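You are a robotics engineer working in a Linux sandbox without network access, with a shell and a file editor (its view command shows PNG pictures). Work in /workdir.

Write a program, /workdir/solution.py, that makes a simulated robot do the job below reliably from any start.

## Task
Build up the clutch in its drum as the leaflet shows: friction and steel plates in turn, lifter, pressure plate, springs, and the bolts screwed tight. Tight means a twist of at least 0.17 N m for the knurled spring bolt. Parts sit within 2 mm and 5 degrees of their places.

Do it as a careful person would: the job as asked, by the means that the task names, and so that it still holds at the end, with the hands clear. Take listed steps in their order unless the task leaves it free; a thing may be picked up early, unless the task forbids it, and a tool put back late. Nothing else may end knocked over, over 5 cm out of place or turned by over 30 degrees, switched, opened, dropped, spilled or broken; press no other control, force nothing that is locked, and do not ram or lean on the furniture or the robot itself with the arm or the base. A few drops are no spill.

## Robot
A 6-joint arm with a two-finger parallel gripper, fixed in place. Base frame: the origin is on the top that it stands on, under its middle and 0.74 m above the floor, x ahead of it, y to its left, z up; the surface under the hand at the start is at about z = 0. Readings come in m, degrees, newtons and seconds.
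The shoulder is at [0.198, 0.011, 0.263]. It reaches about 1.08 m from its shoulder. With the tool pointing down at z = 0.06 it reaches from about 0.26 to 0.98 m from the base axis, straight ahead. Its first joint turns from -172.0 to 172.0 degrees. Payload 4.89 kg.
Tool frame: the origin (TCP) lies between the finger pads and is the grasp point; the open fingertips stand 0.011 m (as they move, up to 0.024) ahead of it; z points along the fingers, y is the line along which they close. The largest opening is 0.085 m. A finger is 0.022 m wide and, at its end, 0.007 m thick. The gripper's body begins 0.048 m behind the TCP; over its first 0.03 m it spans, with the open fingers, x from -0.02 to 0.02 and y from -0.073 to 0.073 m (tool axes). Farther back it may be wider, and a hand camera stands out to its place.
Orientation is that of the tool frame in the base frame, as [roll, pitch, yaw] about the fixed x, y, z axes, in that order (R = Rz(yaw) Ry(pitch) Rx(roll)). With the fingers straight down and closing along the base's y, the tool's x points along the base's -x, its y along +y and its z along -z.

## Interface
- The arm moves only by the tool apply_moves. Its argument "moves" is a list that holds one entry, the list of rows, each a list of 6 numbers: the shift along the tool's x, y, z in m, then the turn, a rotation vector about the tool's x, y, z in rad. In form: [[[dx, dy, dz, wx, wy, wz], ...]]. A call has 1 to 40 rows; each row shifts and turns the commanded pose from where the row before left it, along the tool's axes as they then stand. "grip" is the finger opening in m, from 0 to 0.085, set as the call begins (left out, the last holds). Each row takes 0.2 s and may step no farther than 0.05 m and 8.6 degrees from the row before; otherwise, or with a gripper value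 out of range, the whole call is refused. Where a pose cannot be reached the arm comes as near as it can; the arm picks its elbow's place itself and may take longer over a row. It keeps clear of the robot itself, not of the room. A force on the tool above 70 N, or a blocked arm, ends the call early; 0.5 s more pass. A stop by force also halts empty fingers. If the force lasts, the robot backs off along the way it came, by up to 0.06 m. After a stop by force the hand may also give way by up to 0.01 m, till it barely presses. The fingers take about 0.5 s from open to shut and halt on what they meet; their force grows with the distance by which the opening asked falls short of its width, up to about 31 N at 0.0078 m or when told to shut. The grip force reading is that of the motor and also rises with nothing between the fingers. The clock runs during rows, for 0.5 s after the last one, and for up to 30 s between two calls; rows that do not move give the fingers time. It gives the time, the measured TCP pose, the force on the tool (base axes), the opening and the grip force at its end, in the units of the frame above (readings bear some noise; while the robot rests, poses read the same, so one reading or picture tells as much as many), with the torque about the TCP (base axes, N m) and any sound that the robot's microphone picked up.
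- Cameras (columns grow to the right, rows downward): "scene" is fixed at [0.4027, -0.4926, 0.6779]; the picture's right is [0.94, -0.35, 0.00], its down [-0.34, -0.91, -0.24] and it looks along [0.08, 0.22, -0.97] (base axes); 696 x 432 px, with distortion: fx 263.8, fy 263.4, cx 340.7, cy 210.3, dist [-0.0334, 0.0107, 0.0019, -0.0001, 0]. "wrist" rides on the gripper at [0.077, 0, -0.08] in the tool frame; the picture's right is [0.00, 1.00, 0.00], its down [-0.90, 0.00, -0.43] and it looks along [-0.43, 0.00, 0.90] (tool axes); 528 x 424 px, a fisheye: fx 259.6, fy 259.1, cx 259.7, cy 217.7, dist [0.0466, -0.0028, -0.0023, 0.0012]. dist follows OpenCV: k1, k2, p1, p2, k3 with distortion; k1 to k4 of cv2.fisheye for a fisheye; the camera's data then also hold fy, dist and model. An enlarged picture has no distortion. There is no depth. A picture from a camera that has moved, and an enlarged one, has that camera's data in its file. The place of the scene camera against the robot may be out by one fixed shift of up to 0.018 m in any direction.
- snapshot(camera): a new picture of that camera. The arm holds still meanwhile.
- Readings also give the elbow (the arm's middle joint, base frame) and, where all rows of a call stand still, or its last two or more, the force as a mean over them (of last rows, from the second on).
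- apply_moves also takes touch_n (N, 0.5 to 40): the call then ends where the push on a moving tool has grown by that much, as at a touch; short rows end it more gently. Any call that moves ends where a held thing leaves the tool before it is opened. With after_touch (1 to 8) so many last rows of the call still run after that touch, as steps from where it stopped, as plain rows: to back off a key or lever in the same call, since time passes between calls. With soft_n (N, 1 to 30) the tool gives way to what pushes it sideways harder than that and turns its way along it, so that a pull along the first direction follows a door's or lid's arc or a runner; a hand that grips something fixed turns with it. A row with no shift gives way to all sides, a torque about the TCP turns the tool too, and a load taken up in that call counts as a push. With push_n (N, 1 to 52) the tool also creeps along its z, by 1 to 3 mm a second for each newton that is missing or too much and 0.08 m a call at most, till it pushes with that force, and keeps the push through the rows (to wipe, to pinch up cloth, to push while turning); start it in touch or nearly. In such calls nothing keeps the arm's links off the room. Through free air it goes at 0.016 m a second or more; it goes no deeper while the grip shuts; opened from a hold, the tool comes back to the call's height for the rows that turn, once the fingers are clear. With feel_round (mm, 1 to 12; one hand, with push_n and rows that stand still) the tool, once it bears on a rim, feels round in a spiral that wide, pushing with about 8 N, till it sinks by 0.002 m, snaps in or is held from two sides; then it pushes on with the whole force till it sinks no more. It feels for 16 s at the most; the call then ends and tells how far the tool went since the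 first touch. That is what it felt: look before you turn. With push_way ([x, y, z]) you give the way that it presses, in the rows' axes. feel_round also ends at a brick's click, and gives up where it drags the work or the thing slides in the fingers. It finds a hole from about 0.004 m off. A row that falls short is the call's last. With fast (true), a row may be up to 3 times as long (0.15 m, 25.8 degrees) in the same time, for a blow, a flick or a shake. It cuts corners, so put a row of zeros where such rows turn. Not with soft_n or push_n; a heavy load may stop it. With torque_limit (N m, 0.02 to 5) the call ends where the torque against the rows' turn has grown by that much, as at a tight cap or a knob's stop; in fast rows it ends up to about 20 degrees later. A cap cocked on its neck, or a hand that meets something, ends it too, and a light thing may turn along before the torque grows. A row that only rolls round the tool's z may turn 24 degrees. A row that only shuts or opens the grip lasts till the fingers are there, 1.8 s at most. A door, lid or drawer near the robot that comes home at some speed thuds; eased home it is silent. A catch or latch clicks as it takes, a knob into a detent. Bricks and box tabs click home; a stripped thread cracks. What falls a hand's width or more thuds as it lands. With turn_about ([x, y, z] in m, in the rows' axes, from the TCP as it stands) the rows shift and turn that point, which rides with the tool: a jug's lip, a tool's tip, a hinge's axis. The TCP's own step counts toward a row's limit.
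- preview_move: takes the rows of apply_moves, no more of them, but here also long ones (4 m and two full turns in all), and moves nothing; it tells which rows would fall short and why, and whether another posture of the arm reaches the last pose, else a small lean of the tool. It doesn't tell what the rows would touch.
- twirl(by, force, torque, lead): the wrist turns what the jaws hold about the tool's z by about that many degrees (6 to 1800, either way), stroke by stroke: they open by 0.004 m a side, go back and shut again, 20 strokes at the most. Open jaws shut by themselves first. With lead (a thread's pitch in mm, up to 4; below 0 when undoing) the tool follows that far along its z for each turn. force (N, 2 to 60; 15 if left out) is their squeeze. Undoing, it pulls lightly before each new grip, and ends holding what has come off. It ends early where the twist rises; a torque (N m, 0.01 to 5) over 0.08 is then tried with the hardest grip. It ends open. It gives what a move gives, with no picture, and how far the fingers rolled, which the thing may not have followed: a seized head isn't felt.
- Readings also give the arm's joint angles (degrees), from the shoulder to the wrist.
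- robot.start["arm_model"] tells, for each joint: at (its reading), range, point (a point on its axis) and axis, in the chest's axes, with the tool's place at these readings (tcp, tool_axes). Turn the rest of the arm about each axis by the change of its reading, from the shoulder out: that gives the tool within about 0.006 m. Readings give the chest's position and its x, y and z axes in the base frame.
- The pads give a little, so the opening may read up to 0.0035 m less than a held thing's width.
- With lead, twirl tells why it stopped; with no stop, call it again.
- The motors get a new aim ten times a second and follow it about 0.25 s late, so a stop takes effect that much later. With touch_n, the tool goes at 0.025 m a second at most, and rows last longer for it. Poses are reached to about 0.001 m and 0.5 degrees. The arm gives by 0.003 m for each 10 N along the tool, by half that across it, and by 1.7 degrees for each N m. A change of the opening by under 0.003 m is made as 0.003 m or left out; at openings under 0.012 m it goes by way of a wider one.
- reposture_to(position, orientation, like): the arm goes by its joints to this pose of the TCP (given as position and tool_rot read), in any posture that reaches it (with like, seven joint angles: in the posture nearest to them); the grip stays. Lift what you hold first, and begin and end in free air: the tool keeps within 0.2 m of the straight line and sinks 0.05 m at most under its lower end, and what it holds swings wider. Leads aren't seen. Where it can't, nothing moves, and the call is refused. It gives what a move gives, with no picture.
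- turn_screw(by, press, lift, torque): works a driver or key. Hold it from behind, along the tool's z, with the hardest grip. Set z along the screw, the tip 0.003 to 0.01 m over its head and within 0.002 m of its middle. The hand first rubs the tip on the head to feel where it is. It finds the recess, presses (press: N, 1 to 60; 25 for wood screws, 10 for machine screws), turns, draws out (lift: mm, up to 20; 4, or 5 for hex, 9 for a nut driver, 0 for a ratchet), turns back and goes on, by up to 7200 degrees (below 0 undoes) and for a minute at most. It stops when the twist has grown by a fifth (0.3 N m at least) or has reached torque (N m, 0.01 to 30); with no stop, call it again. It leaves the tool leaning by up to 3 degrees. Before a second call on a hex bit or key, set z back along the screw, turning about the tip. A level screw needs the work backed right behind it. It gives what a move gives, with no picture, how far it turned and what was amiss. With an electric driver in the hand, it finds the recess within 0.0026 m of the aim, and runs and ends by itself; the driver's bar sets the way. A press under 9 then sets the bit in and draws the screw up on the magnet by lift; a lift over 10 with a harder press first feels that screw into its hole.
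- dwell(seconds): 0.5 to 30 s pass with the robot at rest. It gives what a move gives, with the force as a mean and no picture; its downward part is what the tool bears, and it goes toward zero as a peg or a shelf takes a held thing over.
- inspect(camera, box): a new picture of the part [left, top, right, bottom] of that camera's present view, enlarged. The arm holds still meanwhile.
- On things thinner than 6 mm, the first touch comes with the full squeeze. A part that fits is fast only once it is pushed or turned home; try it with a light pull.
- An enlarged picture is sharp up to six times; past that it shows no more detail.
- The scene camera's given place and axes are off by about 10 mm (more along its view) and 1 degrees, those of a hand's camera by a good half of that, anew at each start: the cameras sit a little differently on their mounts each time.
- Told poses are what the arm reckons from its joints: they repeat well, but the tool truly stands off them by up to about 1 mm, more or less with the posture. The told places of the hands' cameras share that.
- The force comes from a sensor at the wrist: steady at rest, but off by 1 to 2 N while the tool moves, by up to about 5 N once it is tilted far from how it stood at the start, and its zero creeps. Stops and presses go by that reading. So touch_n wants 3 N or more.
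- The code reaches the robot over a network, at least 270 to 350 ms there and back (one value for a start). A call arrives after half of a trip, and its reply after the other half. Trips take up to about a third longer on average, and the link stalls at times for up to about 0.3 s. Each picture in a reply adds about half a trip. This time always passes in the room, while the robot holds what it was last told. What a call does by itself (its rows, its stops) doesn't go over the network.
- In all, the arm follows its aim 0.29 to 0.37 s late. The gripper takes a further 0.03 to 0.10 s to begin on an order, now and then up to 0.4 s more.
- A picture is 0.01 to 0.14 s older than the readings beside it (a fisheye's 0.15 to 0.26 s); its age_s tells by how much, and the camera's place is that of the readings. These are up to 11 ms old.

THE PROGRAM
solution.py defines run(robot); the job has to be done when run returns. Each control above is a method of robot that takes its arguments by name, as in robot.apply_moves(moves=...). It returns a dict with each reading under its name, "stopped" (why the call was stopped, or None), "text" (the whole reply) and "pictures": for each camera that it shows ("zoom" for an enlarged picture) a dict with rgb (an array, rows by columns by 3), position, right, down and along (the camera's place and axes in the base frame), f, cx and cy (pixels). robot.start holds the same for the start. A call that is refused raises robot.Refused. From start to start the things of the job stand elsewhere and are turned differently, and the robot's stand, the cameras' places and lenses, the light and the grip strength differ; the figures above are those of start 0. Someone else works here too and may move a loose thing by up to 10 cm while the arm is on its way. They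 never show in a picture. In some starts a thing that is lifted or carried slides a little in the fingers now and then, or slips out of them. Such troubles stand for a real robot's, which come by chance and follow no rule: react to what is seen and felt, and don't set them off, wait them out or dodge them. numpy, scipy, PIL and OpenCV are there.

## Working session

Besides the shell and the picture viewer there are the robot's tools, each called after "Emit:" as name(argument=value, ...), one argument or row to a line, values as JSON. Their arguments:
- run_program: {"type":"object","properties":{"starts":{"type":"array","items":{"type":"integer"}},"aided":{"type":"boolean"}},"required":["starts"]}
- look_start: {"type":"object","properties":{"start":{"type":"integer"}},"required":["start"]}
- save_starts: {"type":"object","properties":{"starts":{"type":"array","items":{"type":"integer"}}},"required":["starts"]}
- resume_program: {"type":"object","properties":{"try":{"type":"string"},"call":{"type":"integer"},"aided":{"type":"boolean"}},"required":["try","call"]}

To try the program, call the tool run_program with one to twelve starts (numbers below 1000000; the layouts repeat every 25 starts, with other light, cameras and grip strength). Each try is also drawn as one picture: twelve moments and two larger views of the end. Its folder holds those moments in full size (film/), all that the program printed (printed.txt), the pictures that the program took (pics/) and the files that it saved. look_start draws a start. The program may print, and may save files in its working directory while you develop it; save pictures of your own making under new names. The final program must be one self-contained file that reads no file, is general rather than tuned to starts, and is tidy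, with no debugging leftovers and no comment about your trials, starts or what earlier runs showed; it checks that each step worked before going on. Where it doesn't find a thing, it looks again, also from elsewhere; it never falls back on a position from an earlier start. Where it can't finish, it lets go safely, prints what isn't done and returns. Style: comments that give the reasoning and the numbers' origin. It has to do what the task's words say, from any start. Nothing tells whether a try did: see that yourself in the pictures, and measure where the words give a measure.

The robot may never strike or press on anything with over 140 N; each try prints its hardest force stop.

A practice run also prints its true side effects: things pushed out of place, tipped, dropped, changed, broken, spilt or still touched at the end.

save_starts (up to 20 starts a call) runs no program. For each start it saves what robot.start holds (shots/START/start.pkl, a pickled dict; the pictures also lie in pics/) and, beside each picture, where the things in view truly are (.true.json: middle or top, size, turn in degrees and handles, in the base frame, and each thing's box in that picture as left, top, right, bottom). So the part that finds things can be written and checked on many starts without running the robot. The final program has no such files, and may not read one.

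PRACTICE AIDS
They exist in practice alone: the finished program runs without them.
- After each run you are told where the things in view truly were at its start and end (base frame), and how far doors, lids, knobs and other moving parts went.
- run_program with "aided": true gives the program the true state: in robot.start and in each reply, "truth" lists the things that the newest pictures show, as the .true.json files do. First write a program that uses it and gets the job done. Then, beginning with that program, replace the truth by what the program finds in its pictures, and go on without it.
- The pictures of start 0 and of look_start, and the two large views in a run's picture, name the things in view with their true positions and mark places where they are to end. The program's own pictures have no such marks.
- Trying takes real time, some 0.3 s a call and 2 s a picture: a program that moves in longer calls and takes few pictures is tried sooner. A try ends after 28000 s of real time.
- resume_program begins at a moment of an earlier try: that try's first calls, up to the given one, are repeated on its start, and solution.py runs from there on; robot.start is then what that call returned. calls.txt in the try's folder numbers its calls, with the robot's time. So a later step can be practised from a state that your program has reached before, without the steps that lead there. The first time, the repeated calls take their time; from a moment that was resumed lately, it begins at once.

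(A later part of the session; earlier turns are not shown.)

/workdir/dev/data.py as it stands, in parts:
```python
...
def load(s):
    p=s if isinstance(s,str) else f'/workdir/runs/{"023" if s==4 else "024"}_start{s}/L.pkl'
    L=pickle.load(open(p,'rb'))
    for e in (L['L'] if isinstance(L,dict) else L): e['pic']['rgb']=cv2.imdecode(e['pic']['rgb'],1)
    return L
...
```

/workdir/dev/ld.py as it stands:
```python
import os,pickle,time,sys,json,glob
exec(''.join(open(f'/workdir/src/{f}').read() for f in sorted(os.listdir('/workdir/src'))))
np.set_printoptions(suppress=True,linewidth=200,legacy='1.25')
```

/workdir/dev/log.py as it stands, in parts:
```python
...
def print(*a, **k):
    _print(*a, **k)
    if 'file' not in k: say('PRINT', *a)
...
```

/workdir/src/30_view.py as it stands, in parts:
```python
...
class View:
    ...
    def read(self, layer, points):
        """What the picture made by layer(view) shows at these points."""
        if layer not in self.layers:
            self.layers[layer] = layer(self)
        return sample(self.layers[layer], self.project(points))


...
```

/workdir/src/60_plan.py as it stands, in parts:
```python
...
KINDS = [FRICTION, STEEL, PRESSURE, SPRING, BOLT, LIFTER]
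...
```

```bash
cd /workdir; dmesg 2>/dev/null | tail -5; cat dev/data.py; export OMP_NUM_THREADS=1; for s in 0 3; do /usr/bin/time -f '%M KB' python dev/mock.py $s 2>&1 | cut -c1-300; done; python - <<'E'
import resource
exec(open('/workdir/dev/data.py').read())
print(resource.getrusage(0).ru_maxrss/1e3, [(k.name,len(k.grips),len(k.all_grips),len(k.same)) for k in KINDS])
E
```

```text
exec(open('/workdir/dev/ld.py').read())
STARTS=[0,3,5,8,10,12,13,15,16,18,22,23]
def load(s):
    p=s if isinstance(s,str) else f'/workdir/runs/{"023" if s==4 else "024"}_start{s}/L.pkl'
    L=pickle.load(open(p,'rb'))
    for e in (L['L'] if isinstance(L,dict) else L): e['pic']['rgb']=cv2.imdecode(e['pic']['rgb'],1)
    return L
def mont(ims,n,out,W=None,labels=None):
    ims=[np.clip(i,0,255).astype(np.uint8) for i in ims]
    ims=[np.dstack([i]*3) if i.ndim==2 else i for i in ims]
    if W: ims=[cv2.resize(i,(W,int(i.shape[0]*W/i.shape[1])),interpolation=cv2.INTER_AREA if W<i.shape[1] else cv2.INTER_CUBIC) for i in ims]
    h=max(i.shape[0] for i in ims); w=max(i.shape[1] for i in ims)
    o=np.zeros((h*((len(ims)+n-1)//n),w*n,3),np.uint8)
    for k,i in enumerate(ims):
        i=np.ascontiguousarray(i)
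        if labels: cv2.putText(i,str(labels[k]),(3,12),0,0.42,(0,255,255),1)
        o[k//n*h:k//n*h+i.shape[0],k%n*w:k%n*w+i.shape[1]]=i
    cv2.imwrite(out,o[...,::-1])
def truths(L):
    T={}
    for e in L:
        for t in e['truth'] or []: T[(t['name'],round(t['centre'][0],2),round(t['centre'][1],2))]=t
    return list(T.values())
def V(e,fix=np.eye(4)):
    v=View(e['pic'],fix,hand_blocks(e['tool'],e['gap'])); v.target=v.hit([264,264],0.01); return v
def draw(shape,pose,v,im=None,k=1,others=(),reach=0.8e-3):
    im=cv2.resize(v.rgb,None,fx=k,fy=k,interpolation=cv2.INTER_CUBIC) if im is None else im
    p,a,g,o,s=find_edges(shape,pose,[v],reach,others); j=np.arange(len(p)),(s/(1+(o/5e-4)**2)).argmax(1); o,s=o[j],s[j]
    for q,oo,ss in zip(v.project(p),o,s):
        cv2.circle(im,tuple(int(c) for c in ((q+0.5)*k-0.5)*16),16,(0,255,0) if ss>0.5 and abs(oo)<max(4e-4,0.8*v.grain(pose[:3,3])) else (255,0,255),-1,cv2.LINE_AA,4)
    return im
def wire(solids,v,im=None,col=(0,255,0)):
    im=v.rgb.copy() if im is None else im
    for so in solids:
        if so.is_tube:
            E=[(np.array([np.cos(a)*so.size[1],np.sin(a)*so.size[1],z]),np.array([np.cos(a+.27)*so.size[1],np.sin(a+.27)*so.size[1],z])) for a in compass(24) for z in(-so.size[2],so.size[2])]
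        else: E=[(a*so.size,b*so.size) for a in CORNERS for b in CORNERS if abs(a-b).sum()==2]
        for a,b in E:
            P=carry(so.pose,np.linspace(a,b,30)); P=P[carry(inverse(v.pose),P)[:,2]>0.02]
            if len(P)>1: cv2.polylines(im,[v.project(P).clip(-1e4,1e4).astype(np.int32)],False,col,1)
    return im
CAL=pickle.load(open('/workdir/dev/cal.pkl','rb'))
def raw(v): return v.rgb
bash: line 313: /usr/bin/time: No such file or directory
bash: line 313: /usr/bin/time: No such file or directory
110.68 [('friction plate', 6, 1168, 8), ('steel plate', 1, 1163, 8), ('pressure plate', 311, 311, 3), ('spring', 2320, 6530, 48), ('bolt', 1204, 1616, 24), ('lifter', 1416, 1571, 24)]
```

```bash
cd /workdir; for s in 9 13 15 7; do echo == $s; grep -E "twirl [0-9]|tw \[|> tighten|twist|Setback" runs/030_start$s/log.txt | cut -c1-210; done
```

```text
== 9
452 c173 p61 PRINT Setback: a steel plate is not in its place.
505 c197 p67 PRINT Setback: a steel plate is not in its place.
658 c267 p80 PRINT Setback: the steel plate is not seen in the fingers.
701 c286 p84 PRINT Setback: the steel plate is not seen in the fingers.
1500 c602 p141 > tighten Seat
1583 c611 p141       twirl 1000.0 7 100 None
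1640 c615 p141       twirl 720.0 6 1 None
1682 c619 p141    . twirl {'by': 720} [630.2 218.7 103.2] F [-0.1, -0.1, 0.0] Tz 0.0 gap 35.2 the twist at the wrist rose to the torque asked fo 
1682 c619 p141       twirl 351.0 5 -51 the twist at the wrist rose to the torque asked for
1708 c633 p141       tw [0.13 0.17 0.17 0.21 0.13 0.14 0.2  0.21 0.16 0.05] [-0.2 -0.3 -0.2] 26.0
1732 c646 p141       tw [0.13 0.17 0.17 0.21 0.13 0.14 0.2  0.21 0.16 0.05 0.1  0.14 0.17 0.18 0.18 0.18 0.11 0.06 0.12 0.16] [ 0.5  0.2 -0.2] 25.9
1734 c647 p141   twist -> 0.1444
1754 c648 p141    . twirl {'by': 360} [629.6 218.6 103.2] F [-0.3, -0.1, -0.2] Tz -0.01 gap 35.2 the twist at the wrist rose to the torque asked fo 
1754 c648 p141       twirl 0.0 2 -65 the twist at the wrist rose to the torque asked for
1781 c663 p141       tw [0.14 0.19 0.18 0.13 0.1  0.06 0.14 0.14 0.18 0.19] [ 2.7 -1.9 -0.2] 25.9
1804 c676 p141       tw [0.14 0.19 0.18 0.13 0.1  0.06 0.14 0.14 0.18 0.19 0.21 0.16 0.16 0.06 0.14 0.15 0.14 0.28 0.18 0.14] [ 1.2 -2.3 -0.2] 26.0
1807 c677 p141   twist -> 0.1567
1807 c677 p141 PRINT Setback: a bolt does not get tight.
1817 c682 p143 > tighten Seat
1843 c687 p143    . twirl {'by': 1800} [629.1 219.3 103.6] F [-0.3, -0.4, -0.2] Tz 0.0 gap 35.2 the twist at the wrist rose to the torque asked fo 
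1843 c687 p143       twirl 0.0 2 1 the twist at the wrist rose to the torque asked for
1866 c700 p143       tw [0.19 0.08 0.1  0.14 0.15 0.13 0.16 0.17 0.08 0.07] [ 2.4 -2.4  0. ] 25.3
1890 c713 p143       tw [0.19 0.08 0.1  0.14 0.15 0.13 0.16 0.17 0.08 0.07 0.08 0.11 0.15 0.15 0.22 0.16 0.15 0.05 0.05 0.11] [ 1.9 -1.5  0.3] 25.2
1892 c714 p143   twist -> 0.1278
1912 c715 p143    . twirl {'by': 720} [629.7 218.6 104.2] F [-0.3, -0.7, 0.3] Tz 0.0 gap 35.2 the twist at the wrist rose to the torque asked fo 
1912 c715 p143       twirl 0.0 2 -63 the twist at the wrist rose to the torque asked for
1944 c733 p143       tw [0.14 0.13 0.16 0.29 0.15 0.15 0.11 0.09 0.11 0.13] [ 2.3 -1.8  0.5] 25.7
1968 c746 p143       tw [0.14 0.13 0.16 0.29 0.15 0.15 0.11 0.09 0.11 0.13 0.18 0.18 0.2  0.16 0.15 0.1  0.12 0.13 0.13 0.2 ] [ 2.1 -1.1  0.4] 25.5
1970 c747 p143   twist -> 0.1522
1991 c748 p143    . twirl {'by': 720} [628.8 218.3 104.1] F [1.2, -0.2, 0.1] Tz 0.0 gap 35.2 the twist at the wrist rose to the torque asked fo 
1991 c748 p143       twirl 0.0 2 -67 the twist at the wrist rose to the torque asked for
2022 c766 p143       tw [0.15 0.3  0.14 0.09 0.05 0.07 0.2  0.19 0.18 0.19] [ 0.4 -0.8  1. ] 26.1
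2045 c779 p143       tw [0.15 0.3  0.14 0.09 0.05 0.07 0.2  0.19 0.18 0.19 0.19 0.13 0.11 0.05 0.1  0.13 0.14 0.2  0.19 0.16] [ 0.7 -0.1  0.8] 25.9
2047 c780 p143   twist -> 0.1344
2067 c781 p143    . twirl {'by': 360} [629.2 218.5 104. ] F [0.5, -0.5, -0.2] Tz 0.0 gap 35.2 the twist at the wrist rose to the torque asked fo 
2067 c781 p143       twirl 0.0 2 -66 the twist at the wrist rose to the torque asked for
2097 c798 p143       tw [0.11 0.1  0.07 0.13 0.13 0.13 0.15 0.23 0.1  0.16] [0.8 0.  0.4] 26.0
2121 c811 p143       tw [0.11 0.1  0.07 0.13 0.13 0.13 0.15 0.23 0.1  0.16 0.14 0.1  0.11 0.19 0.13 0.24 0.19 0.15 0.13 0.08] [ 0.7 -0.3  0.5] 25.5
2123 c812 p143   twist -> 0.1467
2123 c812 p143 PRINT Setback: a bolt does not get tight.
2133 c817 p145 > tighten Seat
2165 c826 p145    . twirl {'by': 1800} [629.4 218.8 104.4] F [0.3, -0.4, 0.3] Tz 0.0 gap 35.2 the twist at the wrist rose to the torque asked fo 
2165 c826 p145       twirl 0.0 2 4 the twist at the wrist rose to the torque asked for
2194 c843 p145       tw [0.06 0.14 0.17 0.13 0.26 0.15 0.11 0.12 0.1  0.11] [ 0.4 -0.1  0.8] 25.6
2218 c856 p145       tw [0.06 0.14 0.17 0.13 0.26 0.15 0.11 0.12 0.1  0.11 0.11 0.18 0.13 0.13 0.23 0.16 0.15 0.07 0.06 0.15] [-0.4 -0.5  0.7] 26.1
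2220 c857 p145   twist -> 0.14
2240 c858 p145    . twirl {'by': 720} [628.8 218.6 104. ] F [0.6, -0.4, 0.2] Tz -0.01 gap 35.2 the twist at the wrist rose to the torque asked fo 
2240 c858 p145       twirl 0.0 2 -64 the twist at the wrist rose to the torque asked for
2263 c871 p145       tw [0.16 0.16 0.19 0.22 0.24 0.09 0.07 0.1  0.15 0.15] [-0.4  0.9  0.9] 26.2
2288 c884 p145       tw [0.16 0.16 0.19 0.22 0.24 0.09 0.07 0.1  0.15 0.15 0.16 0.17 0.2  0.2  0.17 0.12 0.09 0.16 0.18 0.17] [0.7 0.3 0.5] 26.5
2290 c885 p145   twist -> 0.1622
2310 c886 p145    . twirl {'by': 720} [629.1 218.6 104.8] F [0.4, -0.3, 0.5] Tz -0.01 gap 35.2 the twist at the wrist rose to the torque asked fo 
2310 c886 p145       twirl 0.0 2 -66 the twist at the wrist rose to the torque asked for
2335 c900 p145       tw [0.21 0.25 0.2  0.12 0.12 0.08 0.1  0.21 0.2  0.22] [ 0.6 -0.5  0.9] 25.9
2359 c913 p145       tw [0.21 0.25 0.2  0.12 0.12 0.08 0.1  0.21 0.2  0.22 0.27 0.17 0.14 0.08 0.07 0.16 0.15 0.17 0.2  0.17] [ 1.4 -0.4  0.3] 25.4
2361 c914 p145   twist -> 0.1456
2382 c915 p145    . twirl {'by': 360} [629.5 218.6 103.7] F [0.5, -0.1, 0.0] Tz 0.0 gap 35.2 the twist at the wrist rose to the torque asked fo 
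2382 c915 p145       twirl 0.0 2 -67 the twist at the wrist rose to the torque asked for
2407 c929 p145       tw [0.2  0.17 0.14 0.13 0.14 0.16 0.15 0.18 0.24 0.2 ] [ 3.6 -1.5  0.5] 25.5
2431 c942 p145       tw [0.2  0.17 0.14 0.13 0.14 0.16 0.15 0.18 0.24 0.2  0.14 0.15 0.07 0.1  0.17 0.18 0.22 0.25 0.21 0.18] [ 2.1 -3.   1.3] 26.0
2433 c943 p145   twist -> 0.17
2433 c943 p145 PRINT Setback: a bolt does not get tight.
2443 c948 p147 > tighten Seat
== 13
1154 c422 p101 PRINT Setback: the fingers met something on the way to a spring.
1676 c601 p133 > tighten Seat
1765 c612 p133       twirl 980.0 6 79 None
1821 c617 p133       twirl 720.0 5 1 None
1867 c620 p133    . twirl {'by': 720} [339.5  50.1 103.7] F [-0.4, -2.3, 1.1] Tz 0.03 gap 35.1 the twist at the wrist rose to the torque asked fo 
1867 c620 p133       twirl 365.0 5 -23 the twist at the wrist rose to the torque asked for
1891 c634 p133       tw [0.2  0.26 0.14 0.2  0.19 0.15 0.13 0.18 0.17 0.15] [-0.7 -2.6  1.3] 21.9
1914 c647 p133       tw [0.2  0.26 0.14 0.2  0.19 0.15 0.13 0.18 0.17 0.15 0.13 0.16 0.24 0.18 0.12 0.14 0.12 0.19 0.21 0.08] [-0.9 -2.9  1.1] 22.0
1916 c648 p133   twist -> 0.16
1936 c649 p133    . twirl {'by': 360} [339.7  49.9 103.5] F [0.2, -2.0, 1.0] Tz 0.04 gap 35.1 the twist at the wrist rose to the torque asked fo 
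1936 c649 p133       twirl 0.0 2 -84 the twist at the wrist rose to the torque asked for
1959 c662 p133       tw [0.21 0.18 0.14 0.12 0.15 0.16 0.21 0.27 0.09 0.14] [-1.  -2.1  1. ] 21.3
1983 c675 p133       tw [0.21 0.18 0.14 0.12 0.15 0.16 0.21 0.27 0.09 0.14 0.14 0.13 0.1  0.23 0.12 0.17 0.16 0.12 0.15 0.11] [ 0.1 -1.9  0.8] 21.3
1985 c676 p133   twist -> 0.1433
1985 c676 p133 PRINT Setback: a bolt does not get tight.
1996 c681 p135 > tighten Seat
2027 c690 p135    . twirl {'by': 1800} [339.6  49.9 103.7] F [-0.7, -2.2, 0.6] Tz 0.05 gap 35.1 the twist at the wrist rose to the torque asked fo 
2027 c690 p135       twirl 0.0 2 0 the twist at the wrist rose to the torque asked for
2049 c703 p135       tw [0.1  0.2  0.17 0.18 0.2  0.19 0.16 0.13 0.05 0.22] [ 0.4 -2.7  1.1] 22.3
2073 c716 p135       tw [0.1  0.2  0.17 0.18 0.2  0.19 0.16 0.13 0.05 0.22 0.16 0.09 0.17 0.14 0.22 0.13 0.1  0.09 0.2  0.23] [ 0.3 -2.5  0.6] 22.1
2075 c717 p135   twist -> 0.1522
2109 c718 p135    . twirl {'by': 720} [340.2  50.2 102.5] F [-1.1, -2.0, 0.6] Tz 0.03 gap 35.1 the twist at the wrist rose to the torque asked fo 
2109 c718 p135       twirl 166.0 4 -91 the twist at the wrist rose to the torque asked for
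2137 c734 p135       tw [0.17 0.13 0.15 0.17 0.09 0.12 0.15 0.19 0.2  0.16] [-0.4 -3.6  1.3] 21.7
2160 c747 p135       tw [0.17 0.13 0.15 0.17 0.09 0.12 0.15 0.19 0.2  0.16 0.22 0.2  0.16 0.14 0.11 0.16 0.17 0.13 0.15 0.18] [-0.8 -5.8  0.9] 21.8
2163 c748 p135   twist -> 0.1556
2197 c749 p135    . twirl {'by': 720} [339.7  50.2 101.7] F [-0.4, -1.8, 0.9] Tz 0.05 gap 35.1 the twist at the wrist rose to the torque asked fo 
2197 c749 p135       twirl 161.0 4 -105 the twist at the wrist rose to the torque asked for
2223 c763 p135       tw [0.18 0.08 0.13 0.19 0.13 0.18 0.21 0.2  0.19 0.04] [-1.  -2.8  1. ] 22.0
2246 c776 p135       tw [0.18 0.08 0.13 0.19 0.13 0.18 0.21 0.2  0.19 0.04 0.02 0.15 0.18 0.17 0.22 0.19 0.18 0.2  0.1  0.14] [-0.3 -2.4  0.8] 21.6
2249 c777 p135   twist -> 0.17
2269 c778 p135    . twirl {'by': 360} [339.9  50.1 102. ] F [-0.8, -1.9, 0.9] Tz 0.05 gap 35.1 the twist at the wrist rose to the torque asked fo 
2269 c778 p135       twirl 1.0 2 -78 the twist at the wrist rose to the torque asked for
2293 c792 p135       tw [0.1  0.09 0.19 0.25 0.22 0.14 0.19 0.14 0.11 0.18] [-0.1 -3.2  0.4] 21.9
2317 c805 p135       tw [0.1  0.09 0.19 0.25 0.22 0.14 0.19 0.14 0.11 0.18 0.16 0.21 0.15 0.3  0.26 0.14 0.1  0.12 0.2  0.21] [ 0.1 -3.1  1.6] 21.8
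2319 c806 p135   twist -> 0.1878
2329 c811 p137 > tighten Seat
2412 c821 p137       twirl 1010.0 7 109 None
2467 c824 p137       twirl 720.0 6 0 None
== 15
1451 c572 p129 > tighten Seat
1533 c581 p129       twirl 1120.0 7 221 None
1585 c588 p129       twirl 720.0 5 180 None
1621 c595 p129    . twirl {'by': 720} [ 594.2 -113.2  104.1] F [0.6, 0.6, -0.8] Tz -0.02 gap 35.2 the twist at the wrist rose to the torque asked fo 
1621 c595 p129       twirl 222.0 4 67 the twist at the wrist rose to the torque asked for
1648 c612 p129       tw [0.13 0.19 0.2  0.23 0.16 0.21 0.17 0.14 0.26 0.2 ] [ 3.3 -1.5 -0.7] 29.9
1672 c625 p129       tw [0.13 0.19 0.2  0.23 0.16 0.21 0.17 0.14 0.26 0.2  0.24 0.1  0.16 0.25 0.24 0.23 0.23 0.23 0.21 0.13] [ 0.9  0.8 -1.3] 29.6
1674 c626 p129   twist -> 0.1978
1684 c631 p131 > tighten Seat
1773 c640 p131       twirl 1080.0 7 0 None
1823 c642 p131       twirl 720.0 5 1 None
1861 c646 p131    . twirl {'by': 720} [ 544.2 -126.4  102.9] F [0.7, -0.6, -1.3] Tz -0.01 gap 34.8 the twist at the wrist rose to the torque asked fo 
1861 c646 p131       twirl 307.0 4 -82 the twist at the wrist rose to the torque asked for
1891 c663 p131       tw [0.14 0.19 0.18 0.23 0.25 0.13 0.16 0.23 0.2  0.18] [ 1.5  0.2 -0.1] 29.8
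1915 c676 p131       tw [0.14 0.19 0.18 0.23 0.25 0.13 0.16 0.23 0.2  0.18 0.18 0.18 0.12 0.08 0.16 0.17 0.16 0.18 0.18 0.23] [ 0.6 -0.2 -0.9] 29.6
1917 c677 p131   twist -> 0.1622
1937 c678 p131    . twirl {'by': 360} [ 543.8 -126.3  103.3] F [0.6, -0.1, -1.0] Tz -0.02 gap 35.2 the twist at the wrist rose to the torque asked fo 
1937 c678 p131       twirl 0.0 2 -160 the twist at the wrist rose to the torque asked for
1960 c691 p131       tw [0.13 0.17 0.06 0.12 0.25 0.24 0.24 0.19 0.19 0.09] [ 0.8 -1.3 -0.7] 30.3
1983 c704 p131       tw [0.13 0.17 0.06 0.12 0.25 0.24 0.24 0.19 0.19 0.09 0.15 0.15 0.12 0.19 0.28 0.2  0.18 0.21 0.11 0.09] [ 0.9 -0.1 -0.5] 29.7
1985 c705 p131   twist -> 0.17
1985 c705 p131 PRINT Setback: a bolt does not get tight.
1996 c710 p133 > tighten Seat
2033 c719 p133    . twirl {'by': 1800} [ 542.9 -126.4  103.6] F [0.7, 0.2, -1.1] Tz -0.02 gap 35.2 the twist at the wrist rose to the torque asked fo 
2033 c719 p133       twirl 0.0 2 -179 the twist at the wrist rose to the torque asked for
2058 c733 p133       tw [0.09 0.14 0.23 0.23 0.15 0.31 0.23 0.16 0.14 0.13] [ 0.5 -0.4 -1.1] 29.8
2081 c746 p133       tw [0.09 0.14 0.23 0.23 0.15 0.31 0.23 0.16 0.14 0.13 0.14 0.16 0.23 0.24 0.27 0.25 0.24 0.18 0.1  0.16] [ 0.   0.1 -1. ] 29.3
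2084 c747 p133   twist -> 0.2033
2094 c752 p135 > tighten Seat
2176 c761 p135       twirl 1010.0 7 110 None
2230 c764 p135       twirl 720.0 6 0 None
2275 c771 p135    . twirl {'by': 720} [ 580.6 -164.   103.1] F [0.0, 0.0, -0.5] Tz -0.02 gap 34.8 the twist at the wrist rose to the torque asked fo 
2275 c771 p135       twirl 418.0 5 28 the twist at the wrist rose to the torque asked for
2304 c789 p135       tw [0.13 0.22 0.25 0.17 0.09 0.26 0.2  0.22 0.27 0.22] [-1.8  2.6  0.2] 29.8
2327 c802 p135       tw [0.13 0.22 0.25 0.17 0.09 0.26 0.2  0.22 0.27 0.22 0.23 0.16 0.12 0.17 0.2  0.22 0.22 0.23 0.23 0.19] [-0.2 -0.1 -0.3] 30.2
2329 c803 p135   twist -> 0.1933
== 7
1313 c539 p122 > tighten Seat
1401 c550 p122       twirl 1120.0 7 219 None
1446 c553 p122       twirl 720.0 5 180 None
1476 c556 p122    . twirl {'by': 720} [ 630.1 -147.7  104. ] F [-0.9, -0.1, 0.2] Tz 0.02 gap 34.8 the twist at the wrist rose to the torque asked fo 
1476 c556 p122       twirl 222.0 4 72 the twist at the wrist rose to the torque asked for
1499 c570 p122       tw [0.18 0.23 0.21 0.33 0.16 0.22 0.22 0.08 0.11 0.23] [ 1.1 -2.3  0. ] 37.9
1521 c583 p122       tw [0.18 0.23 0.21 0.33 0.16 0.22 0.22 0.08 0.11 0.23 0.34 0.3  0.1  0.08 0.13 0.17 0.29 0.23 0.21 0.11] [-3.2 -1.2  1.3] 37.5
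1523 c584 p122   twist -> 0.18
1534 c589 p124 > tighten Seat
1622 c598 p124       twirl 1080.0 7 0 None
1676 c602 p124       twirl 720.0 5 0 None
1715 c606 p124    . twirl {'by': 720} [ 579.7 -161.2  103.9] F [-0.7, 0.3, 0.3] Tz 0.01 gap 35.2 the twist at the wrist rose to the torque asked fo 
1715 c606 p124       twirl 305.0 4 -83 the twist at the wrist rose to the torque asked for
1743 c623 p124       tw [0.18 0.26 0.27 0.12 0.23 0.26 0.36 0.32 0.23] [ 2.1 -2.5  0.5] 37.5
1746 c624 p124   twist -> 0.28
1756 c629 p126 > tighten Seat
1837 c638 p126       twirl 1010.0 7 109 None
1893 c643 p126       twirl 720.0 6 0 None
1933 c647 p126    . twirl {'by': 720} [ 616.5 -197.8  103.1] F [-0.2, 0.2, 0.3] Tz -0.01 gap 35.2 the twist at the wrist rose to the torque asked fo 
1933 c647 p126       twirl 416.0 5 35 the twist at the wrist rose to the torque asked for
1962 c665 p126       tw [0.12 0.23 0.2  0.13 0.19 0.35 0.23 0.19 0.11 0.16] [-0.7 -3.9  0.5] 37.9
1977 c673 p126       tw [0.12 0.23 0.2  0.13 0.19 0.35 0.23 0.19 0.11 0.16 0.2  0.28 0.22 0.35 0.31] [-0.1 -0.1  0.3] 37.7
1979 c674 p126   twist -> 0.272
```

```bash
cd /workdir; python - <<'E'
import pickle,numpy as np
for s in ('030_start7','030_start15','030_start9','030_start13','029_start3'):
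    L=pickle.load(open(f'runs/{s}/L.pkl','rb')); D=L['drum']
    print(s,'drum yaw',np.degrees(np.arctan2(D[1,0],D[0,0])).round())
    last=None
    for i,e in enumerate(L['L']):
        b=[(t['name'][-1:],round(t['centre'][2]*1e3,1),t['yaw']) for t in e['truth'] if 'bolt' in t['name'] and np.hypot(*(t['centre'][:2]-D[:2,3]))<0.05 and 0.05<t['centre'][2]<0.09]
        if b and b!=last: print('  ',i,e['n'],b)
        last=b
print([t for t in e['truth'] if 'bolt' in t['name']][0])
E
ls runs | head -45 | tr '\n' ' '
```

```text
030_start7 drum yaw 45.0
   106 445 [('t', 78.0, -131.0)]
   111 473 [('t', 78.0, 176.0), ('t', 78.0, -131.0)]
   121 537 [('t', 78.0, -63.0), ('t', 78.0, 176.0), ('t', 78.0, -131.0)]
   123 587 [('t', 78.0, -63.0), ('t', 78.0, 176.0), ('t', 72.0, -165.0)]
   125 627 [('t', 78.0, -63.0), ('t', 71.0, 124.0), ('t', 72.0, -165.0)]
   127 677 [('t', 71.0, -131.0), ('t', 71.0, 124.0), ('t', 72.0, -165.0)]
030_start15 drum yaw 45.0
   108 463 [('t', 78.0, -120.0)]
   118 515 [('t', 78.0, -120.0), ('t', 78.0, -12.0)]
   128 570 [('t', 78.0, -120.0), ('t', 78.0, -86.0), ('t', 78.0, -12.0)]
   130 629 [('t', 72.0, -144.0), ('t', 78.0, -86.0), ('t', 78.0, -12.0)]
   132 708 [('t', 72.0, -143.0), ('t', 78.0, -86.0), ('t', 72.0, -55.0)]
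   134 750 [('t', 72.0, -143.0), ('t', 78.0, -86.0), ('t', 72.0, -60.0)]
   136 806 [('t', 72.0, -143.0), ('t', 71.0, -145.0), ('t', 71.0, -60.0)]
030_start9 drum yaw -45.0
   130 544 [('t', 78.0, 164.0)]
   135 572 [('t', 78.0, 164.0), ('t', 78.0, 73.0)]
   140 600 [('t', 78.0, -120.0), ('t', 78.0, 164.0), ('t', 78.0, 73.0)]
   142 680 [('t', 78.0, -120.0), ('t', 72.0, 144.0), ('t', 78.0, 73.0)]
   144 815 [('t', 78.0, -120.0), ('t', 72.0, 117.0), ('t', 78.0, 73.0)]
   146 946 [('t', 78.0, -120.0), ('t', 72.0, 98.0), ('t', 78.0, 73.0)]
030_start13 drum yaw -0.0
   117 510 [('t', 78.0, 44.0)]
   122 534 [('t', 78.0, 59.0), ('t', 78.0, 44.0)]
   132 599 [('t', 78.0, 59.0), ('t', 78.0, -71.0), ('t', 78.0, 44.0)]
   134 679 [('t', 78.0, 59.0), ('t', 78.0, -71.0), ('t', 72.0, 22.0)]
   136 809 [('t', 78.0, 59.0), ('t', 78.0, -71.0), ('t', 72.0, -4.0)]
029_start3 drum yaw 0.0
   108 417 [('t', 78.0, -79.0)]
   113 441 [('t', 78.0, -45.0), ('t', 78.0, -79.0)]
   123 498 [('t', 78.0, -153.0), ('t', 78.0, -45.0), ('t', 78.0, -79.0)]
   125 742 [('t', 78.0, -153.0), ('t', 78.0, -45.0), ('t', 71.0, -161.0)]
   127 871 [('t', 78.0, -153.0), ('t', 71.0, -128.0), ('t', 71.0, -161.0)]
   129 931 [('t', 71.0, 118.0), ('t', 71.0, -128.0), ('t', 71.0, -161.0)]
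{'name': 'knurled spring bolt', 'centre': [0.295, 0.424, 0.071], 'size': [0.024, 0.024, 0.033], 'yaw': 118.0, 'tilt': 0, 'foot_top_z': [0.055, 0.088]}
002_start1 004_start13 005_start9 006_start9 007_start9 008_start9 009_start9 010_start9 011_start9 012_start9 013_start9 014_start9 015_start9 016_start9 017_start9 018_start9 019_start9 020_start9 021_start9 022_start9 023_start4 024_start0 024_start10 024_start12 024_start13 024_start15 024_start16 024_start18 024_start22 024_start23 024_start3 024_start5 024_start8 025_start8 026_start8 028_start3 028_start4 029_start3 029_start4 029_start6 030_start0 030_start10 030_start13 030_start14 030_start15 
```

```bash
cd /workdir; for d in runs/0{14,15,16,17,18,19,20,21,22}_start9; do echo "== $d $(wc -l < $d/printed.txt) $(grep -c twirl $d/calls.txt)"; done; ls dev; for d in runs/029_start3 runs/029_start4 runs/029_start6; do echo == $d;  grep -E "twirl [0-9]|tw \[|> tighten|twist" $d/log.txt | cut -c1-230 | head -14; done
```

```text
== runs/014_start9 8 0
== runs/015_start9 27 0
== runs/016_start9 41 0
== runs/017_start9 12 0
== runs/018_start9 59 3
== runs/019_start9 26 3
== runs/020_start9 16 11
== runs/021_start9 21 0
== runs/022_start9 13 0
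base0.py
c9.npy
cal.pkl
calall.py
collect.py
data.py
dims.py
e1.py
fx0.pkl
fx1.pkl
holds.py
holdt.py
lay.py
ld.py
lift.py
loc_bol.pkl
loc_fri.pkl
loc_lif.pkl
loc_pre.pkl
loc_spr.pkl
loc_ste.pkl
locall.py
log.py
meas.py
meas2.py
meas3.py
meas4.py
meas5.py
mock.py
o.png
plant.py
px.py
revt.py
self.pkl
showloc.py
sub.py
t1.py
t2.py
v1.py
why.py
x9.npy
xh.py
== runs/029_start3
1267 c500 p124 > tighten bolt(339.5 449.7 87.9 y0 t0){err [-0.5 -0.3 -0.6] y-79 t0}
1336 c509 p124       twirl 720.0 6 0 None
1396 c517 p124       twirl 720.0 6 0 None
1453 c523 p124    . twirl {'by': 720} [340.4 449.7 102.4] F [-1.2, -0.6, -0.1] Tz -0.05 gap 34.8 the twist at the wrist rose to the torque asked fo 
1453 c523 p124       twirl 592.0 6 50 the twist at the wrist rose to the torque asked for
1519 c564 p124   twist -> 0.16
1538 c565 p124    . twirl {'by': 720} [340.4 449.4 102.4] F [-1.8, 0.0, -0.2] Tz -0.06 gap 35.3 the twist at the wrist rose to the torque asked fo 
1538 c565 p124       twirl 0.0 2 -56 the twist at the wrist rose to the torque asked for
1598 c604 p124   twist -> 0.18
1618 c605 p124    . twirl {'by': 720} [340.1 449.  103.9] F [-1.2, -0.6, -1.0] Tz -0.07 gap 34.8 the twist at the wrist rose to the torque asked fo 
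1618 c605 p124       twirl 0.0 2 -55 the twist at the wrist rose to the torque asked for
1690 c652 p124   twist -> 0.1967
1711 c653 p124    . twirl {'by': 720} [340.1 448.8 103.5] F [-1.3, -0.2, -0.3] Tz -0.07 gap 34.8 the twist at the wrist rose to the torque asked fo 
1711 c653 p124       twirl 0.0 2 -55 the twist at the wrist rose to the torque asked for
== runs/029_start4
1179 c499 p121 > tighten bolt(594.9 -112.1 87.8 y45 t0){err [ 0.9  0.9 -0.7] y-133 t0}
1240 c509 p121       twirl 720.0 5 180 None
1294 c517 p121       twirl 720.0 5 180 None
1362 c525 p121    . twirl {'by': 720} [ 594.3 -112.9  103.3] F [-1.2, -1.3, -0.4] Tz 0.01 gap 34.7 the twist at the wrist rose to the torque asked fo 
1362 c525 p121       twirl 621.0 7 60 the twist at the wrist rose to the torque asked for
1418 c564 p121   twist -> 0.2067
1430 c565 p121    . twirl {'by': 720} [ 595.4 -112.1  103.6] F [-1.1, -0.3, -0.3] Tz 0.01 gap 34.7 the twist at the wrist rose to the torque asked fo 
1430 c565 p121       twirl 0.0 2 182 the twist at the wrist rose to the torque asked for
1499 c612 p121   twist -> 0.28
1509 c617 p123 > tighten bolt(544.7 -125.6 87.8 y165 t0){err [-4.3  0.4 -0.7] y-136 t35}
1574 c624 p123       twirl 720.0 5 0 None
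1633 c632 p123       twirl 720.0 5 0 None
1692 c640 p123       twirl 720.0 5 0 None
1753 c648 p123       twirl 720.0 5 -1 None
== runs/029_start6
1221 c500 p122 > tighten bolt(559.0 -78.3 88.1 y45 t0){err [-0.  -0.3 -0.4] y-17 t0}
1274 c504 p122       twirl 720.0 5 180 None
1336 c512 p122       twirl 720.0 6 187 None
1396 c520 p122    . twirl {'by': 720} [558.7 -77.9 104.5] F [0.8, -0.1, -0.1] Tz 0.02 gap 35.1 the twist at the wrist rose to the torque asked fo 
1396 c520 p122       twirl 624.0 6 53 the twist at the wrist rose to the torque asked for
1445 c553 p122   twist -> 0.2133
1457 c554 p122    . twirl {'by': 720} [559.4 -77.2 103. ] F [0.7, 0.0, -0.7] Tz 0.01 gap 34.8 the twist at the wrist rose to the torque asked fo 
1457 c554 p122       twirl 0.0 2 180 the twist at the wrist rose to the torque asked for
1505 c585 p122   twist -> 0.19
1516 c586 p122    . twirl {'by': 720} [558.9 -77.7 103.4] F [1.2, 0.1, -0.1] Tz 0.0 gap 35.1 the twist at the wrist rose to the torque asked fo 
1516 c586 p122       twirl 0.0 2 181 the twist at the wrist rose to the torque asked for
1564 c617 p122   twist -> 0.1433
1575 c618 p122    . twirl {'by': 720} [558.5 -77.8 103.6] F [1.6, 0.0, -0.5] Tz 0.01 gap 35.1 the twist at the wrist rose to the torque asked fo 
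1575 c618 p122       twirl 0.0 2 180 the twist at the wrist rose to the torque asked for
```

```bash
cd /workdir; for d in 018 019 020 021 022; do echo "== $d"; cut -c1-330 runs/${d}_start9/printed.txt | tail -30; sed -n '/^def run/,$p' runs/${d}_start9/solution.py | tail -32 | cut -c1-220; done
```

```text
== 018
position: [0.6164, 0.2684, 0.1056]
tool_rot: [-179.1, -0.3, 75.3]
contact_force: [-0.3, 0.3, -0.9]
mean force: [-0.28, 0.21, -0.88]
ft_torque: [-0.05, -0.04, 0.0]
finger_gap: 0.0352
finger_force: 0.0
joint angles: [13.0, 32.0, 0.0, 102.4, 133.8, 89.3, 117.7]
elbow: [0.2781, 0.0569, 0.6232]
chest position: [0.0, -0.0, 0.263]
chest axes: [[1.0, 0.0, 0.0], [0.0, 1.0, 0.0], [0.0, 0.0, 1.0]]
fingers rolled: 720.0
strokes: 5
    tw knurled spring bolt [0.616, 0.27, 0.074] 72.0 0
t: 913.2
position: [0.6163, 0.269, 0.1048]
tool_rot: [-179.7, -1.0, 103.5]
contact_force: [-0.2, 0.3, -0.6]
mean force: [-0.26, 0.2, -0.72]
ft_torque: [-0.04, -0.03, 0.0]
finger_gap: 0.0352
finger_force: 0.1
joint angles: [12.9, 32.0, 0.0, 102.8, 134.5, 89.0, 89.3]
elbow: [0.2781, 0.0569, 0.6232]
chest position: [0.0, -0.0, 0.263]
chest axes: [[1.0, 0.0, 0.0], [0.0, 1.0, 0.0], [0.0, 0.0, 1.0]]
fingers rolled: 570.0
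strokes: 5
stopped: the twist at the wrist rose to the torque asked for
    tw knurled spring bolt [0.616, 0.27, 0.072] -140.0 0
def run(robot):
    a=Arm(robot)
    for k,(x,y,yaw) in enumerate([(0.499,0.321,-40)]):
        d=np.array([np.cos((yaw)*DEG),np.sin((yaw)*DEG),0])
        c=np.array([x,y,0.012])
        G=flip_pick(a,c,[d],50*DEG,0.024,-0.0105,0.004); shot(a,'held',70,(260,280),name='bolt')
        p=post((k+1)%3)+[0,0,0.077+0.0165+0.004]
        T=place_pose(a,G,p,0.024)
        a.travel(shift(z=0.02)@T,W); a.line(T); a.settle(T); shot(a,'over',70,(260,260),name='bolt'); print('want',p)
        t=truth(a,'bolt'); e=p[:2]-t['centre'][:2]
        if np.linalg.norm(e)>0.0008: T=shift(*e)@T; a.settle(T)
        a.touch(shift(z=-0.026)@T); rep('in',a); shot(a,'in',70,(260,260),name='bolt')
        a.rest(3,0.034); a.line(shift(z=0.02)@T); shot(a,'rel',70,(260,220),name='bolt')
        t=truth(a,'bolt'); y=-45+120*(k+1)+180
        z=t['centre'][2]+0.0165-0.010+fingertip(0.024)
        a.travel(down(*p[:2],z+0.02,y),W); a.settle(down(*p[:2],z+0.02,y)); a.touch(down(*p[:2],z,y)); rep('down',a)
        for i in range(3):
            a.note(robot.twirl(by=720,force=15,torque=0.05,lead=1)); a.aim=a.pose; print(a.reply['text']); shot(a,'tw',70,(260,260),name='bolt')
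== 019
grip 922.2 [0.6164, 0.2689, 0.1045] [-179.6, -1.4, 155.9] F [0.4, 0.6, 0.1] T [-0.07, 0.04, 0.01] gap 0.0236 26.4  
turn 924.2 [0.6164, 0.2689, 0.1045] [-179.6, -1.4, 141.1] F [0.3, -0.1, -0.4] T [0.04, -0.01, 0.05] gap 0.0236 25.7  
turn 926.1 [0.6165, 0.2689, 0.1045] [-179.3, -1.4, 126.0] F [-0.9, -0.5, -0.4] T [0.14, -0.22, 0.06] gap 0.0236 26.1  
    truth knurled spring bolt [0.616, 0.27, 0.072] -169.0 0
turn 928.6 [0.6165, 0.269, 0.1044] [-179.0, -0.8, 111.2] F [-0.8, -0.5, -0.7] T [0.15, -0.2, 0.09] gap 0.0236 25.4  
turn 931.0 [0.6166, 0.2691, 0.1044] [-178.8, -0.4, 96.4] F [-0.4, -0.6, -0.2] T [0.11, -0.28, 0.09] gap 0.0236 25.9  
    truth knurled spring bolt [0.616, 0.27, 0.072] 162.0 0
turn 934.3 [0.6167, 0.2691, 0.1043] [-178.7, -0.1, 81.1] F [-0.1, 0.0, -0.6] T [-0.01, -0.05, 0.09] gap 0.0236 26.3  
turn 937.1 [0.6168, 0.269, 0.1043] [-178.6, 0.2, 66.0] F [-0.2, -0.4, -0.4] T [0.07, 0.11, 0.01] gap 0.0236 26.1  
    truth knurled spring bolt [0.616, 0.27, 0.072] 132.0 0
turn 940.0 [0.6168, 0.269, 0.1043] [-178.7, 0.5, 51.2] F [-0.3, 0.2, -0.3] T [-0.16, -0.14, 0.11] gap 0.0236 25.3  
turn 942.8 [0.617, 0.2691, 0.1041] [-178.8, 0.9, 36.2] F [-0.3, -0.1, -0.6] T [-0.03, -0.05, 0.06] gap 0.0232 25.7  
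    truth knurled spring bolt [0.616, 0.27, 0.072] 117.0 0
grip 954.4 [0.6159, 0.269, 0.1039] [-179.8, -1.4, 155.9] F [0.6, 0.8, 0.0] T [-0.09, 0.06, -0.01] gap 0.0232 25.9  
turn 956.4 [0.6162, 0.269, 0.1038] [-179.5, -1.3, 142.3] F [0.2, 0.6, -0.5] T [-0.01, 0.01, -0.18] gap 0.0232 25.8 stopped in row 4: the torque grew by the amount asked; the c 
turn 957.8 [0.6162, 0.269, 0.1038] [-179.5, -1.3, 139.9] F [-0.5, 0.3, -0.2] T [-0.09, -0.1, -0.22] gap 0.0232 25.7 stopped in row 3: the torque grew by the amount asked; the c 
    truth knurled spring bolt [0.616, 0.27, 0.072] 107.0 0
turn 959.6 [0.6162, 0.2689, 0.1038] [-179.6, -1.3, 136.2] F [-0.2, -0.1, -0.5] T [0.04, -0.08, -0.26] gap 0.0232 25.6 stopped in row 3: the torque grew by the amount asked; the c 
turn 961.0 [0.6161, 0.269, 0.1037] [-179.6, -1.3, 131.9] F [-0.8, 0.5, 0.2] T [-0.06, -0.09, -0.25] gap 0.0232 25.9 stopped in row 3: the torque grew by the amount asked; the c 
    truth knurled spring bolt [0.616, 0.27, 0.072] 100.0 0
turn 962.8 [0.6161, 0.269, 0.1037] [-179.6, -1.3, 129.2] F [0.0, 0.6, -1.0] T [-0.08, -0.02, -0.26] gap 0.0232 26.4 stopped in row 3: the torque grew by the amount asked; the c 
turn 964.1 [0.6161, 0.269, 0.1037] [-179.6, -1.3, 126.9] F [0.0, 0.3, -0.9] T [-0.02, -0.02, -0.19] gap 0.0232 25.8 stopped in row 3: the torque grew by the amount asked; the c 
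    truth knurled spring bolt [0.616, 0.27, 0.072] 96.0 0
turn 965.9 [0.6161, 0.269, 0.1037] [-179.6, -1.4, 124.8] F [-0.5, -0.1, -0.8] T [0.03, -0.06, -0.2] gap 0.0232 25.6 stopped in row 3: the torque grew by the amount asked; the c 
turn 967.2 [0.6161, 0.269, 0.1037] [-179.7, -1.4, 123.1] F [-0.2, 0.2, -0.2] T [-0.03, -0.06, -0.2] gap 0.0232 25.4 stopped in row 3: the torque grew by the amount asked; the c 
    truth knurled spring bolt [0.616, 0.27, 0.072] 93.0 0
def run(robot):
    a=Arm(robot)
    T=a.pose.copy()
    for j in range(2):
        a.line(T@turn(z=-60*DEG),grip=0.034)
        a.rest(4,0); rep('grip',a)
        for i in range(8):
            a.follow([a.aim@turn(z=5*DEG*s) for s in (1,2,3,3,3)],torque_limit=0.3); rep('turn',a)
            if i%2: truth(a,'bolt')
        a.rest(3,0.034)
== 020
0.17 931.2 [0.6166, 0.2689, 0.1036] fingers rolled: 36.0; strokes: 2; stopped: the twist at the wrist rose to the torque asked for
    truth knurled spring bolt [0.616, 0.27, 0.072] 168.0 0
0.2 944.3 [0.6165, 0.2688, 0.1036] fingers rolled: 0.0; strokes: 2; stopped: the twist at the wrist rose to the torque asked for
    truth knurled spring bolt [0.616, 0.27, 0.072] 150.0 0
0.25 958.8 [0.6166, 0.2686, 0.1037] fingers rolled: 26.0; strokes: 2; stopped: the twist at the wrist rose to the torque asked for
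    truth knurled spring bolt [0.616, 0.27, 0.072] 123.0 0
0.3 972.5 [0.6165, 0.2687, 0.1037] fingers rolled: 0.0; strokes: 2; stopped: the twist at the wrist rose to the torque asked for
    truth knurled spring bolt [0.616, 0.27, 0.072] 107.0 0
0.4 1012.8 [0.6163, 0.2689, 0.1028] fingers rolled: 360.0; strokes: 5
    truth knurled spring bolt [0.616, 0.27, 0.072] 83.0 0
0.5 1044.5 [0.6164, 0.2687, 0.1021] fingers rolled: 360.0; strokes: 3
    truth knurled spring bolt [0.616, 0.27, 0.072] 78.0 0
0.7 1072.8 [0.6172, 0.2675, 0.1012] fingers rolled: 360.0; strokes: 3
    truth knurled spring bolt [0.616, 0.27, 0.072] 75.0 0
1.0 1101.2 [0.6173, 0.2679, 0.1] fingers rolled: 360.0; strokes: 3
    truth knurled spring bolt [0.616, 0.27, 0.072] 72.0 0
def run(robot):
    a=Arm(robot)
    for tq in (0.17,0.2,0.25,0.3,0.4,0.5,0.7,1.0):
        a.note(robot.twirl(by=360,force=15,torque=tq,lead=1)); a.aim=a.pose; print(tq,a.reply['t'],a.reply['position'],a.reply['text'].split('chest axes')[1].split('\n',1)[1].replace('\n','; ')); truth(a,'bolt')
== 021
    truth knurled spring bolt [0.615, 0.27, 0.097] 75.0 0
(0, 0) [  0.5  -0.5 -19.4] [-0.2 -0.9  0.7]
(1, 0) [  0.6  -0.5 -18.6] [-1.1 -0.7 -0.6]
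(-1, 0) [  0.1  -1.  -16.3] [ 2.6 -2.1 -3.4]
(0, 1) [  0.7  -0.3 -15.3] [ 0.7 -3.2 -0.6]
(0, -1) [  0.5  -0.7 -14.6] [-0.3 -0.7 -0.9]
(2, 0) [ 2.5  4.2 -5.4] [1.9 8.1 4.9]
Traceback (most recent call last):
  File "solution.py", line 517, in run
    U=shift(e[0]*MM,e[1]*MM)@T; a.line(U); a.settle(U); a.touch(shift(z=-0.026)@a.aim); print(e,((a.pose[:3,3]-T[:3,3])/MM).round(1),a.force)
                                ~~~~~~^^^
  File "solution.py", line 387, in line
    self.glide(straight(self.aim, pose, step), grip)
    ~~~~~~~~~~^^^^^^^^^^^^^^^^^^^^^^^^^^^^^^^^^^^^^^
  File "solution.py", line 382, in glide
    raise Trouble(stopped)
<run_path>.Trouble: stopped in row 2: the held thing left the tool; the commanded pose is now the measured one
def run(robot):
    a=Arm(robot); a.opening=0
    T=a.pose.copy(); p=post(1); truth(a,'bolt')
    for e in ((0,0),(1,0),(-1,0),(0,1),(0,-1),(2,0),(-2,0),(0,2),(3,0),(0,-2)):
        U=shift(e[0]*MM,e[1]*MM)@T; a.line(U); a.settle(U); a.touch(shift(z=-0.026)@a.aim); print(e,((a.pose[:3,3]-T[:3,3])/MM).round(1),a.force)
    shot(a,'in',70,(260,260),name='bolt')
    a.rest(3,0.034); a.line(shift(z=0.02)@T); shot(a,'rel',70,(260,220),name='bolt')
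    t=truth(a,'bolt'); y=-45+120+180
    z=0.078+0.0165-0.010+fingertip(0.024)
    a.travel(down(*p[:2],z+0.02,y),W); a.settle(down(*p[:2],z+0.02,y)); shot(a,'rel',70,(260,240),name='bolt'); a.touch(down(*p[:2],z,y)); rep('down',a)
    for i in range(2):
        a.note(robot.twirl(by=360,force=15,torque=0.25,lead=1)); a.aim=a.pose; rep('tw',a); shot(a,'tw',70,(260,260),name='bolt')
== 022
    truth knurled spring bolt [0.615, 0.27, 0.097] 75.0 0
(0, 4) [0.3 3.7 0.6] [ -0.1   3.8 -16.4] [-0.8 -1.1 -0.4]
    truth knurled spring bolt [0.616, 0.274, 0.081] 75.0 0
(3, 0) [ 3.   0.1 -0.4] [  3.2   0.2 -16.5] [-1.2 -1.1 -0.2]
    truth knurled spring bolt [0.619, 0.27, 0.081] 75.0 0
(0, -2.5) [ 0.1 -2.7 -0.6] [  0.3  -2.7 -16.4] [-1.  -0.7 -0.6]
    truth knurled spring bolt [0.616, 0.267, 0.081] 75.0 0
(2, 0) [ 1.8  0.2 -0.4] [  0.4  -0.2 -18.6] [-3.8 -1.1 -1.6]
    truth knurled spring bolt [0.616, 0.27, 0.079] 68.0 0
(-2, 0) [-1.8  0.5  1.1] [ -0.2   0.6 -18.5] [ 2.3  1.8 -1.1]
    truth knurled spring bolt [0.616, 0.27, 0.078] 68.0 0
held 782.8 [0.6203, 0.2865, 0.1013] [179.3, 39.6, 75.1] F [2.4, 1.9, -0.7] T [0.02, -0.14, 0.14] gap 0.0232 25.4 stopped in row 3: the force on the tool changed by as much a 
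    in knurled spring bolt [0.616, 0.27, 0.078] 68.0 0
def run(robot):
    a=Arm(robot); a.opening=0
    T=shift(0.0006,-0.0005)@a.pose; p=post(1); truth(a,'bolt')
    for e in ((0,4),(3,0),(0,-2.5),(2,0),(-2,0),(0,2),(0,-1.5),(1.5,0),(-1.5,0),(1,0),(-1,0),(0,1),(0,-1),(0,0)):
        U=shift(e[0]*MM,e[1]*MM)@T; a.line(U); a.settle(U); s=((a.pose[:3,3]-T[:3,3])/MM).round(1); a.touch(shift(z=-0.026)@a.aim); print(e,s,((a.pose[:3,3]-T[:3,3])/MM).round(1),a.force); truth(a,'bolt')
        if a.touch(shift(z=0.005)@a.aim,step=0.001): rep('held',a); break
    shot(a,'in',70,(260,260),name='bolt')
```

```bash
cd /workdir; grep -n -B14 -A3 "not seen in the fingers" runs/030_start0/log.txt | grep -v "^--" | cut -c1-250 | head -60
```

```text
65-500 c185 p62    . apply_moves {'grip': 0.0765} [ 498.9 -259.4   73.4] F [0.2, 0.0, 0.6] Tz 0.01 gap 77.6  
66-503 c186 p62    . apply_moves  [ 499.1 -259.2  120.1] F [0.2, -0.4, 0.0] Tz 0.0 gap 77.6  
67-509 c190 p64     sits friction plate 0.82 (-0.4 0.3 -0.3 y-0 t0) {err [-0.3  0.7 -0.6] y45 t0}
68-509 c190 p64   plan steel plate(934.8 -318.5 14.8 y0 t0){err [-0.2  0.5 -0.2] y-135 t0} -> None
69-509 c190 p64 > take steel plate(934.8 -318.5 14.8 y0 t0){err [-0.2  0.5 -0.2] y-135 t0} Move(1.7 w13 g1.7 <0.0 lean20 cam+0.3 s1 way1.0> <0.0 lean20 cam+0.3 s1 way1.0>)
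70-519 c192 p65     confirm 0.99 0.4 0.1
71-524 c194 p65    . apply_moves  [ 881.1 -333.9   42.4] F [0.0, 0.2, 0.4] Tz 0.0 gap 27.5  
72-528 c196 p65    . apply_moves  [ 881.  -333.6   33.7] F [-0.3, 0.0, 0.6] Tz 0.04 gap 27.5  
73-530 c197 p65    . apply_moves {'grip': 0.0} [ 881.1 -333.7   33.6] F [0.2, -0.7, 2.9] Tz 0.03 gap 14.1  
74-533 c198 p65    . apply_moves  [ 881.1 -334.    78.6] F [0.1, 0.0, -0.8] Tz -0.03 gap 12.0  
75-533 c199 p66     hold [0.14 0.16 0.01 0.2 ] [-6.4  0.1 -5.1] [-3. -6. -2.] {err [ 4.8 -8.9  8.8] y-123 t13} {err [ 1.7 -1.8 11.4] y-123 t13} (931.7 -311.8 62.4 y91 t7)
76-533 c199 p66 > back_down
77-538 c200 p66    . apply_moves  [ 881.3 -333.9   37.9] F [0.1, 0.5, 0.7] Tz 0.02 gap 12.0 stopped in row 14: the force on the tool changed b 
78-540 c201 p66    . apply_moves {'grip': 0.0273} [ 881.4 -334.    38. ] F [-0.1, 0.9, 0.3] Tz -0.02 gap 27.2  
79:540 c201 p66 ! take Trouble the steel plate is not seen in the fingers
80:540 c201 p66 PRINT Setback: the steel plate is not seen in the fingers.
81-543 c202 p66    . apply_moves  [ 881.  -333.7   78.4] F [-0.1, 0.3, 0.2] Tz 0.0 gap 27.2  
82-543 c202 p66 > find_again steel plate [ 935.  -318.7   16. ]
83-549 c206 p68   examine [steel plate] [ 935.  -318.7   16. ] -> steel plate(930.4 -309.7 14.7 y11 t0){err [-0.6  0.3 -0.3] y-124 t0}
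84-549 c206 p68   plan steel plate(930.4 -309.7 14.7 y11 t0){err [-0.6  0.3 -0.3] y-124 t0} -> None
85-549 c206 p68 > take steel plate(930.4 -309.7 14.7 y11 t0){err [-0.6  0.3 -0.3] y-124 t0} Move(1.7 w13 g1.7 <0.0 lean20 cam-0.3 s1 way1.0> <0.0 lean20 cam-0.3 s1 way1.0>)
86-557 c208 p69     confirm 0.94 0.7 0.1
87-566 c212 p69    . apply_moves  [ 935.4 -254.5   42.1] F [0.1, -0.6, -0.1] Tz 0.05 gap 26.9  
88-570 c215 p69    . apply_moves  [ 934.6 -254.1   33.4] F [-0.5, -0.4, 0.4] Tz 0.06 gap 26.9  
89-572 c216 p69    . apply_moves {'grip': 0.0} [ 934.6 -254.1   33.4] F [-0.5, 0.2, 0.6] Tz 0.06 gap 14.1  
90-576 c217 p69    . apply_moves  [ 935.6 -254.6   78.5] F [-0.3, -0.9, 0.4] Tz 0.07 gap 11.5  
91-576 c218 p70     hold [0.23 0.15 0.16 0.24] [-5.1 -0.  -2.7] [ 0. -0.  4.] {err [12.3 -7.2 22. ] y-138 t22} {err [16.1 -8.  26.3] y-138 t22} (935.1 -311.0 64.3 y-37 t1)
92-576 c218 p70 > back_down
93-580 c219 p70    . apply_moves  [ 935.1 -253.9   37.9] F [-1.7, 0.0, 1.9] Tz 0.01 gap 12.0  
94-582 c220 p70    . apply_moves {'grip': 0.0273} [ 935.2 -254.1   36.5] F [-0.2, -0.8, 0.5] Tz 0.06 gap 27.2  
95:582 c220 p70 ! take Trouble the steel plate is not seen in the fingers
96:582 c220 p70 PRINT Setback: the steel plate is not seen in the fingers.
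97-585 c221 p70    . apply_moves  [ 934.9 -254.    79.2] F [-0.2, -0.5, -0.3] Tz 0.04 gap 27.2  
98-585 c221 p70 > find_again steel plate [ 930.7 -309.5   16. ]
99-594 c225 p72   examine [steel plate] [ 930.7 -309.5   16. ] -> steel plate(919.2 -306.4 14.7 y44 t0){err [-0.8  0.6 -0.3] y-135 t0}
```

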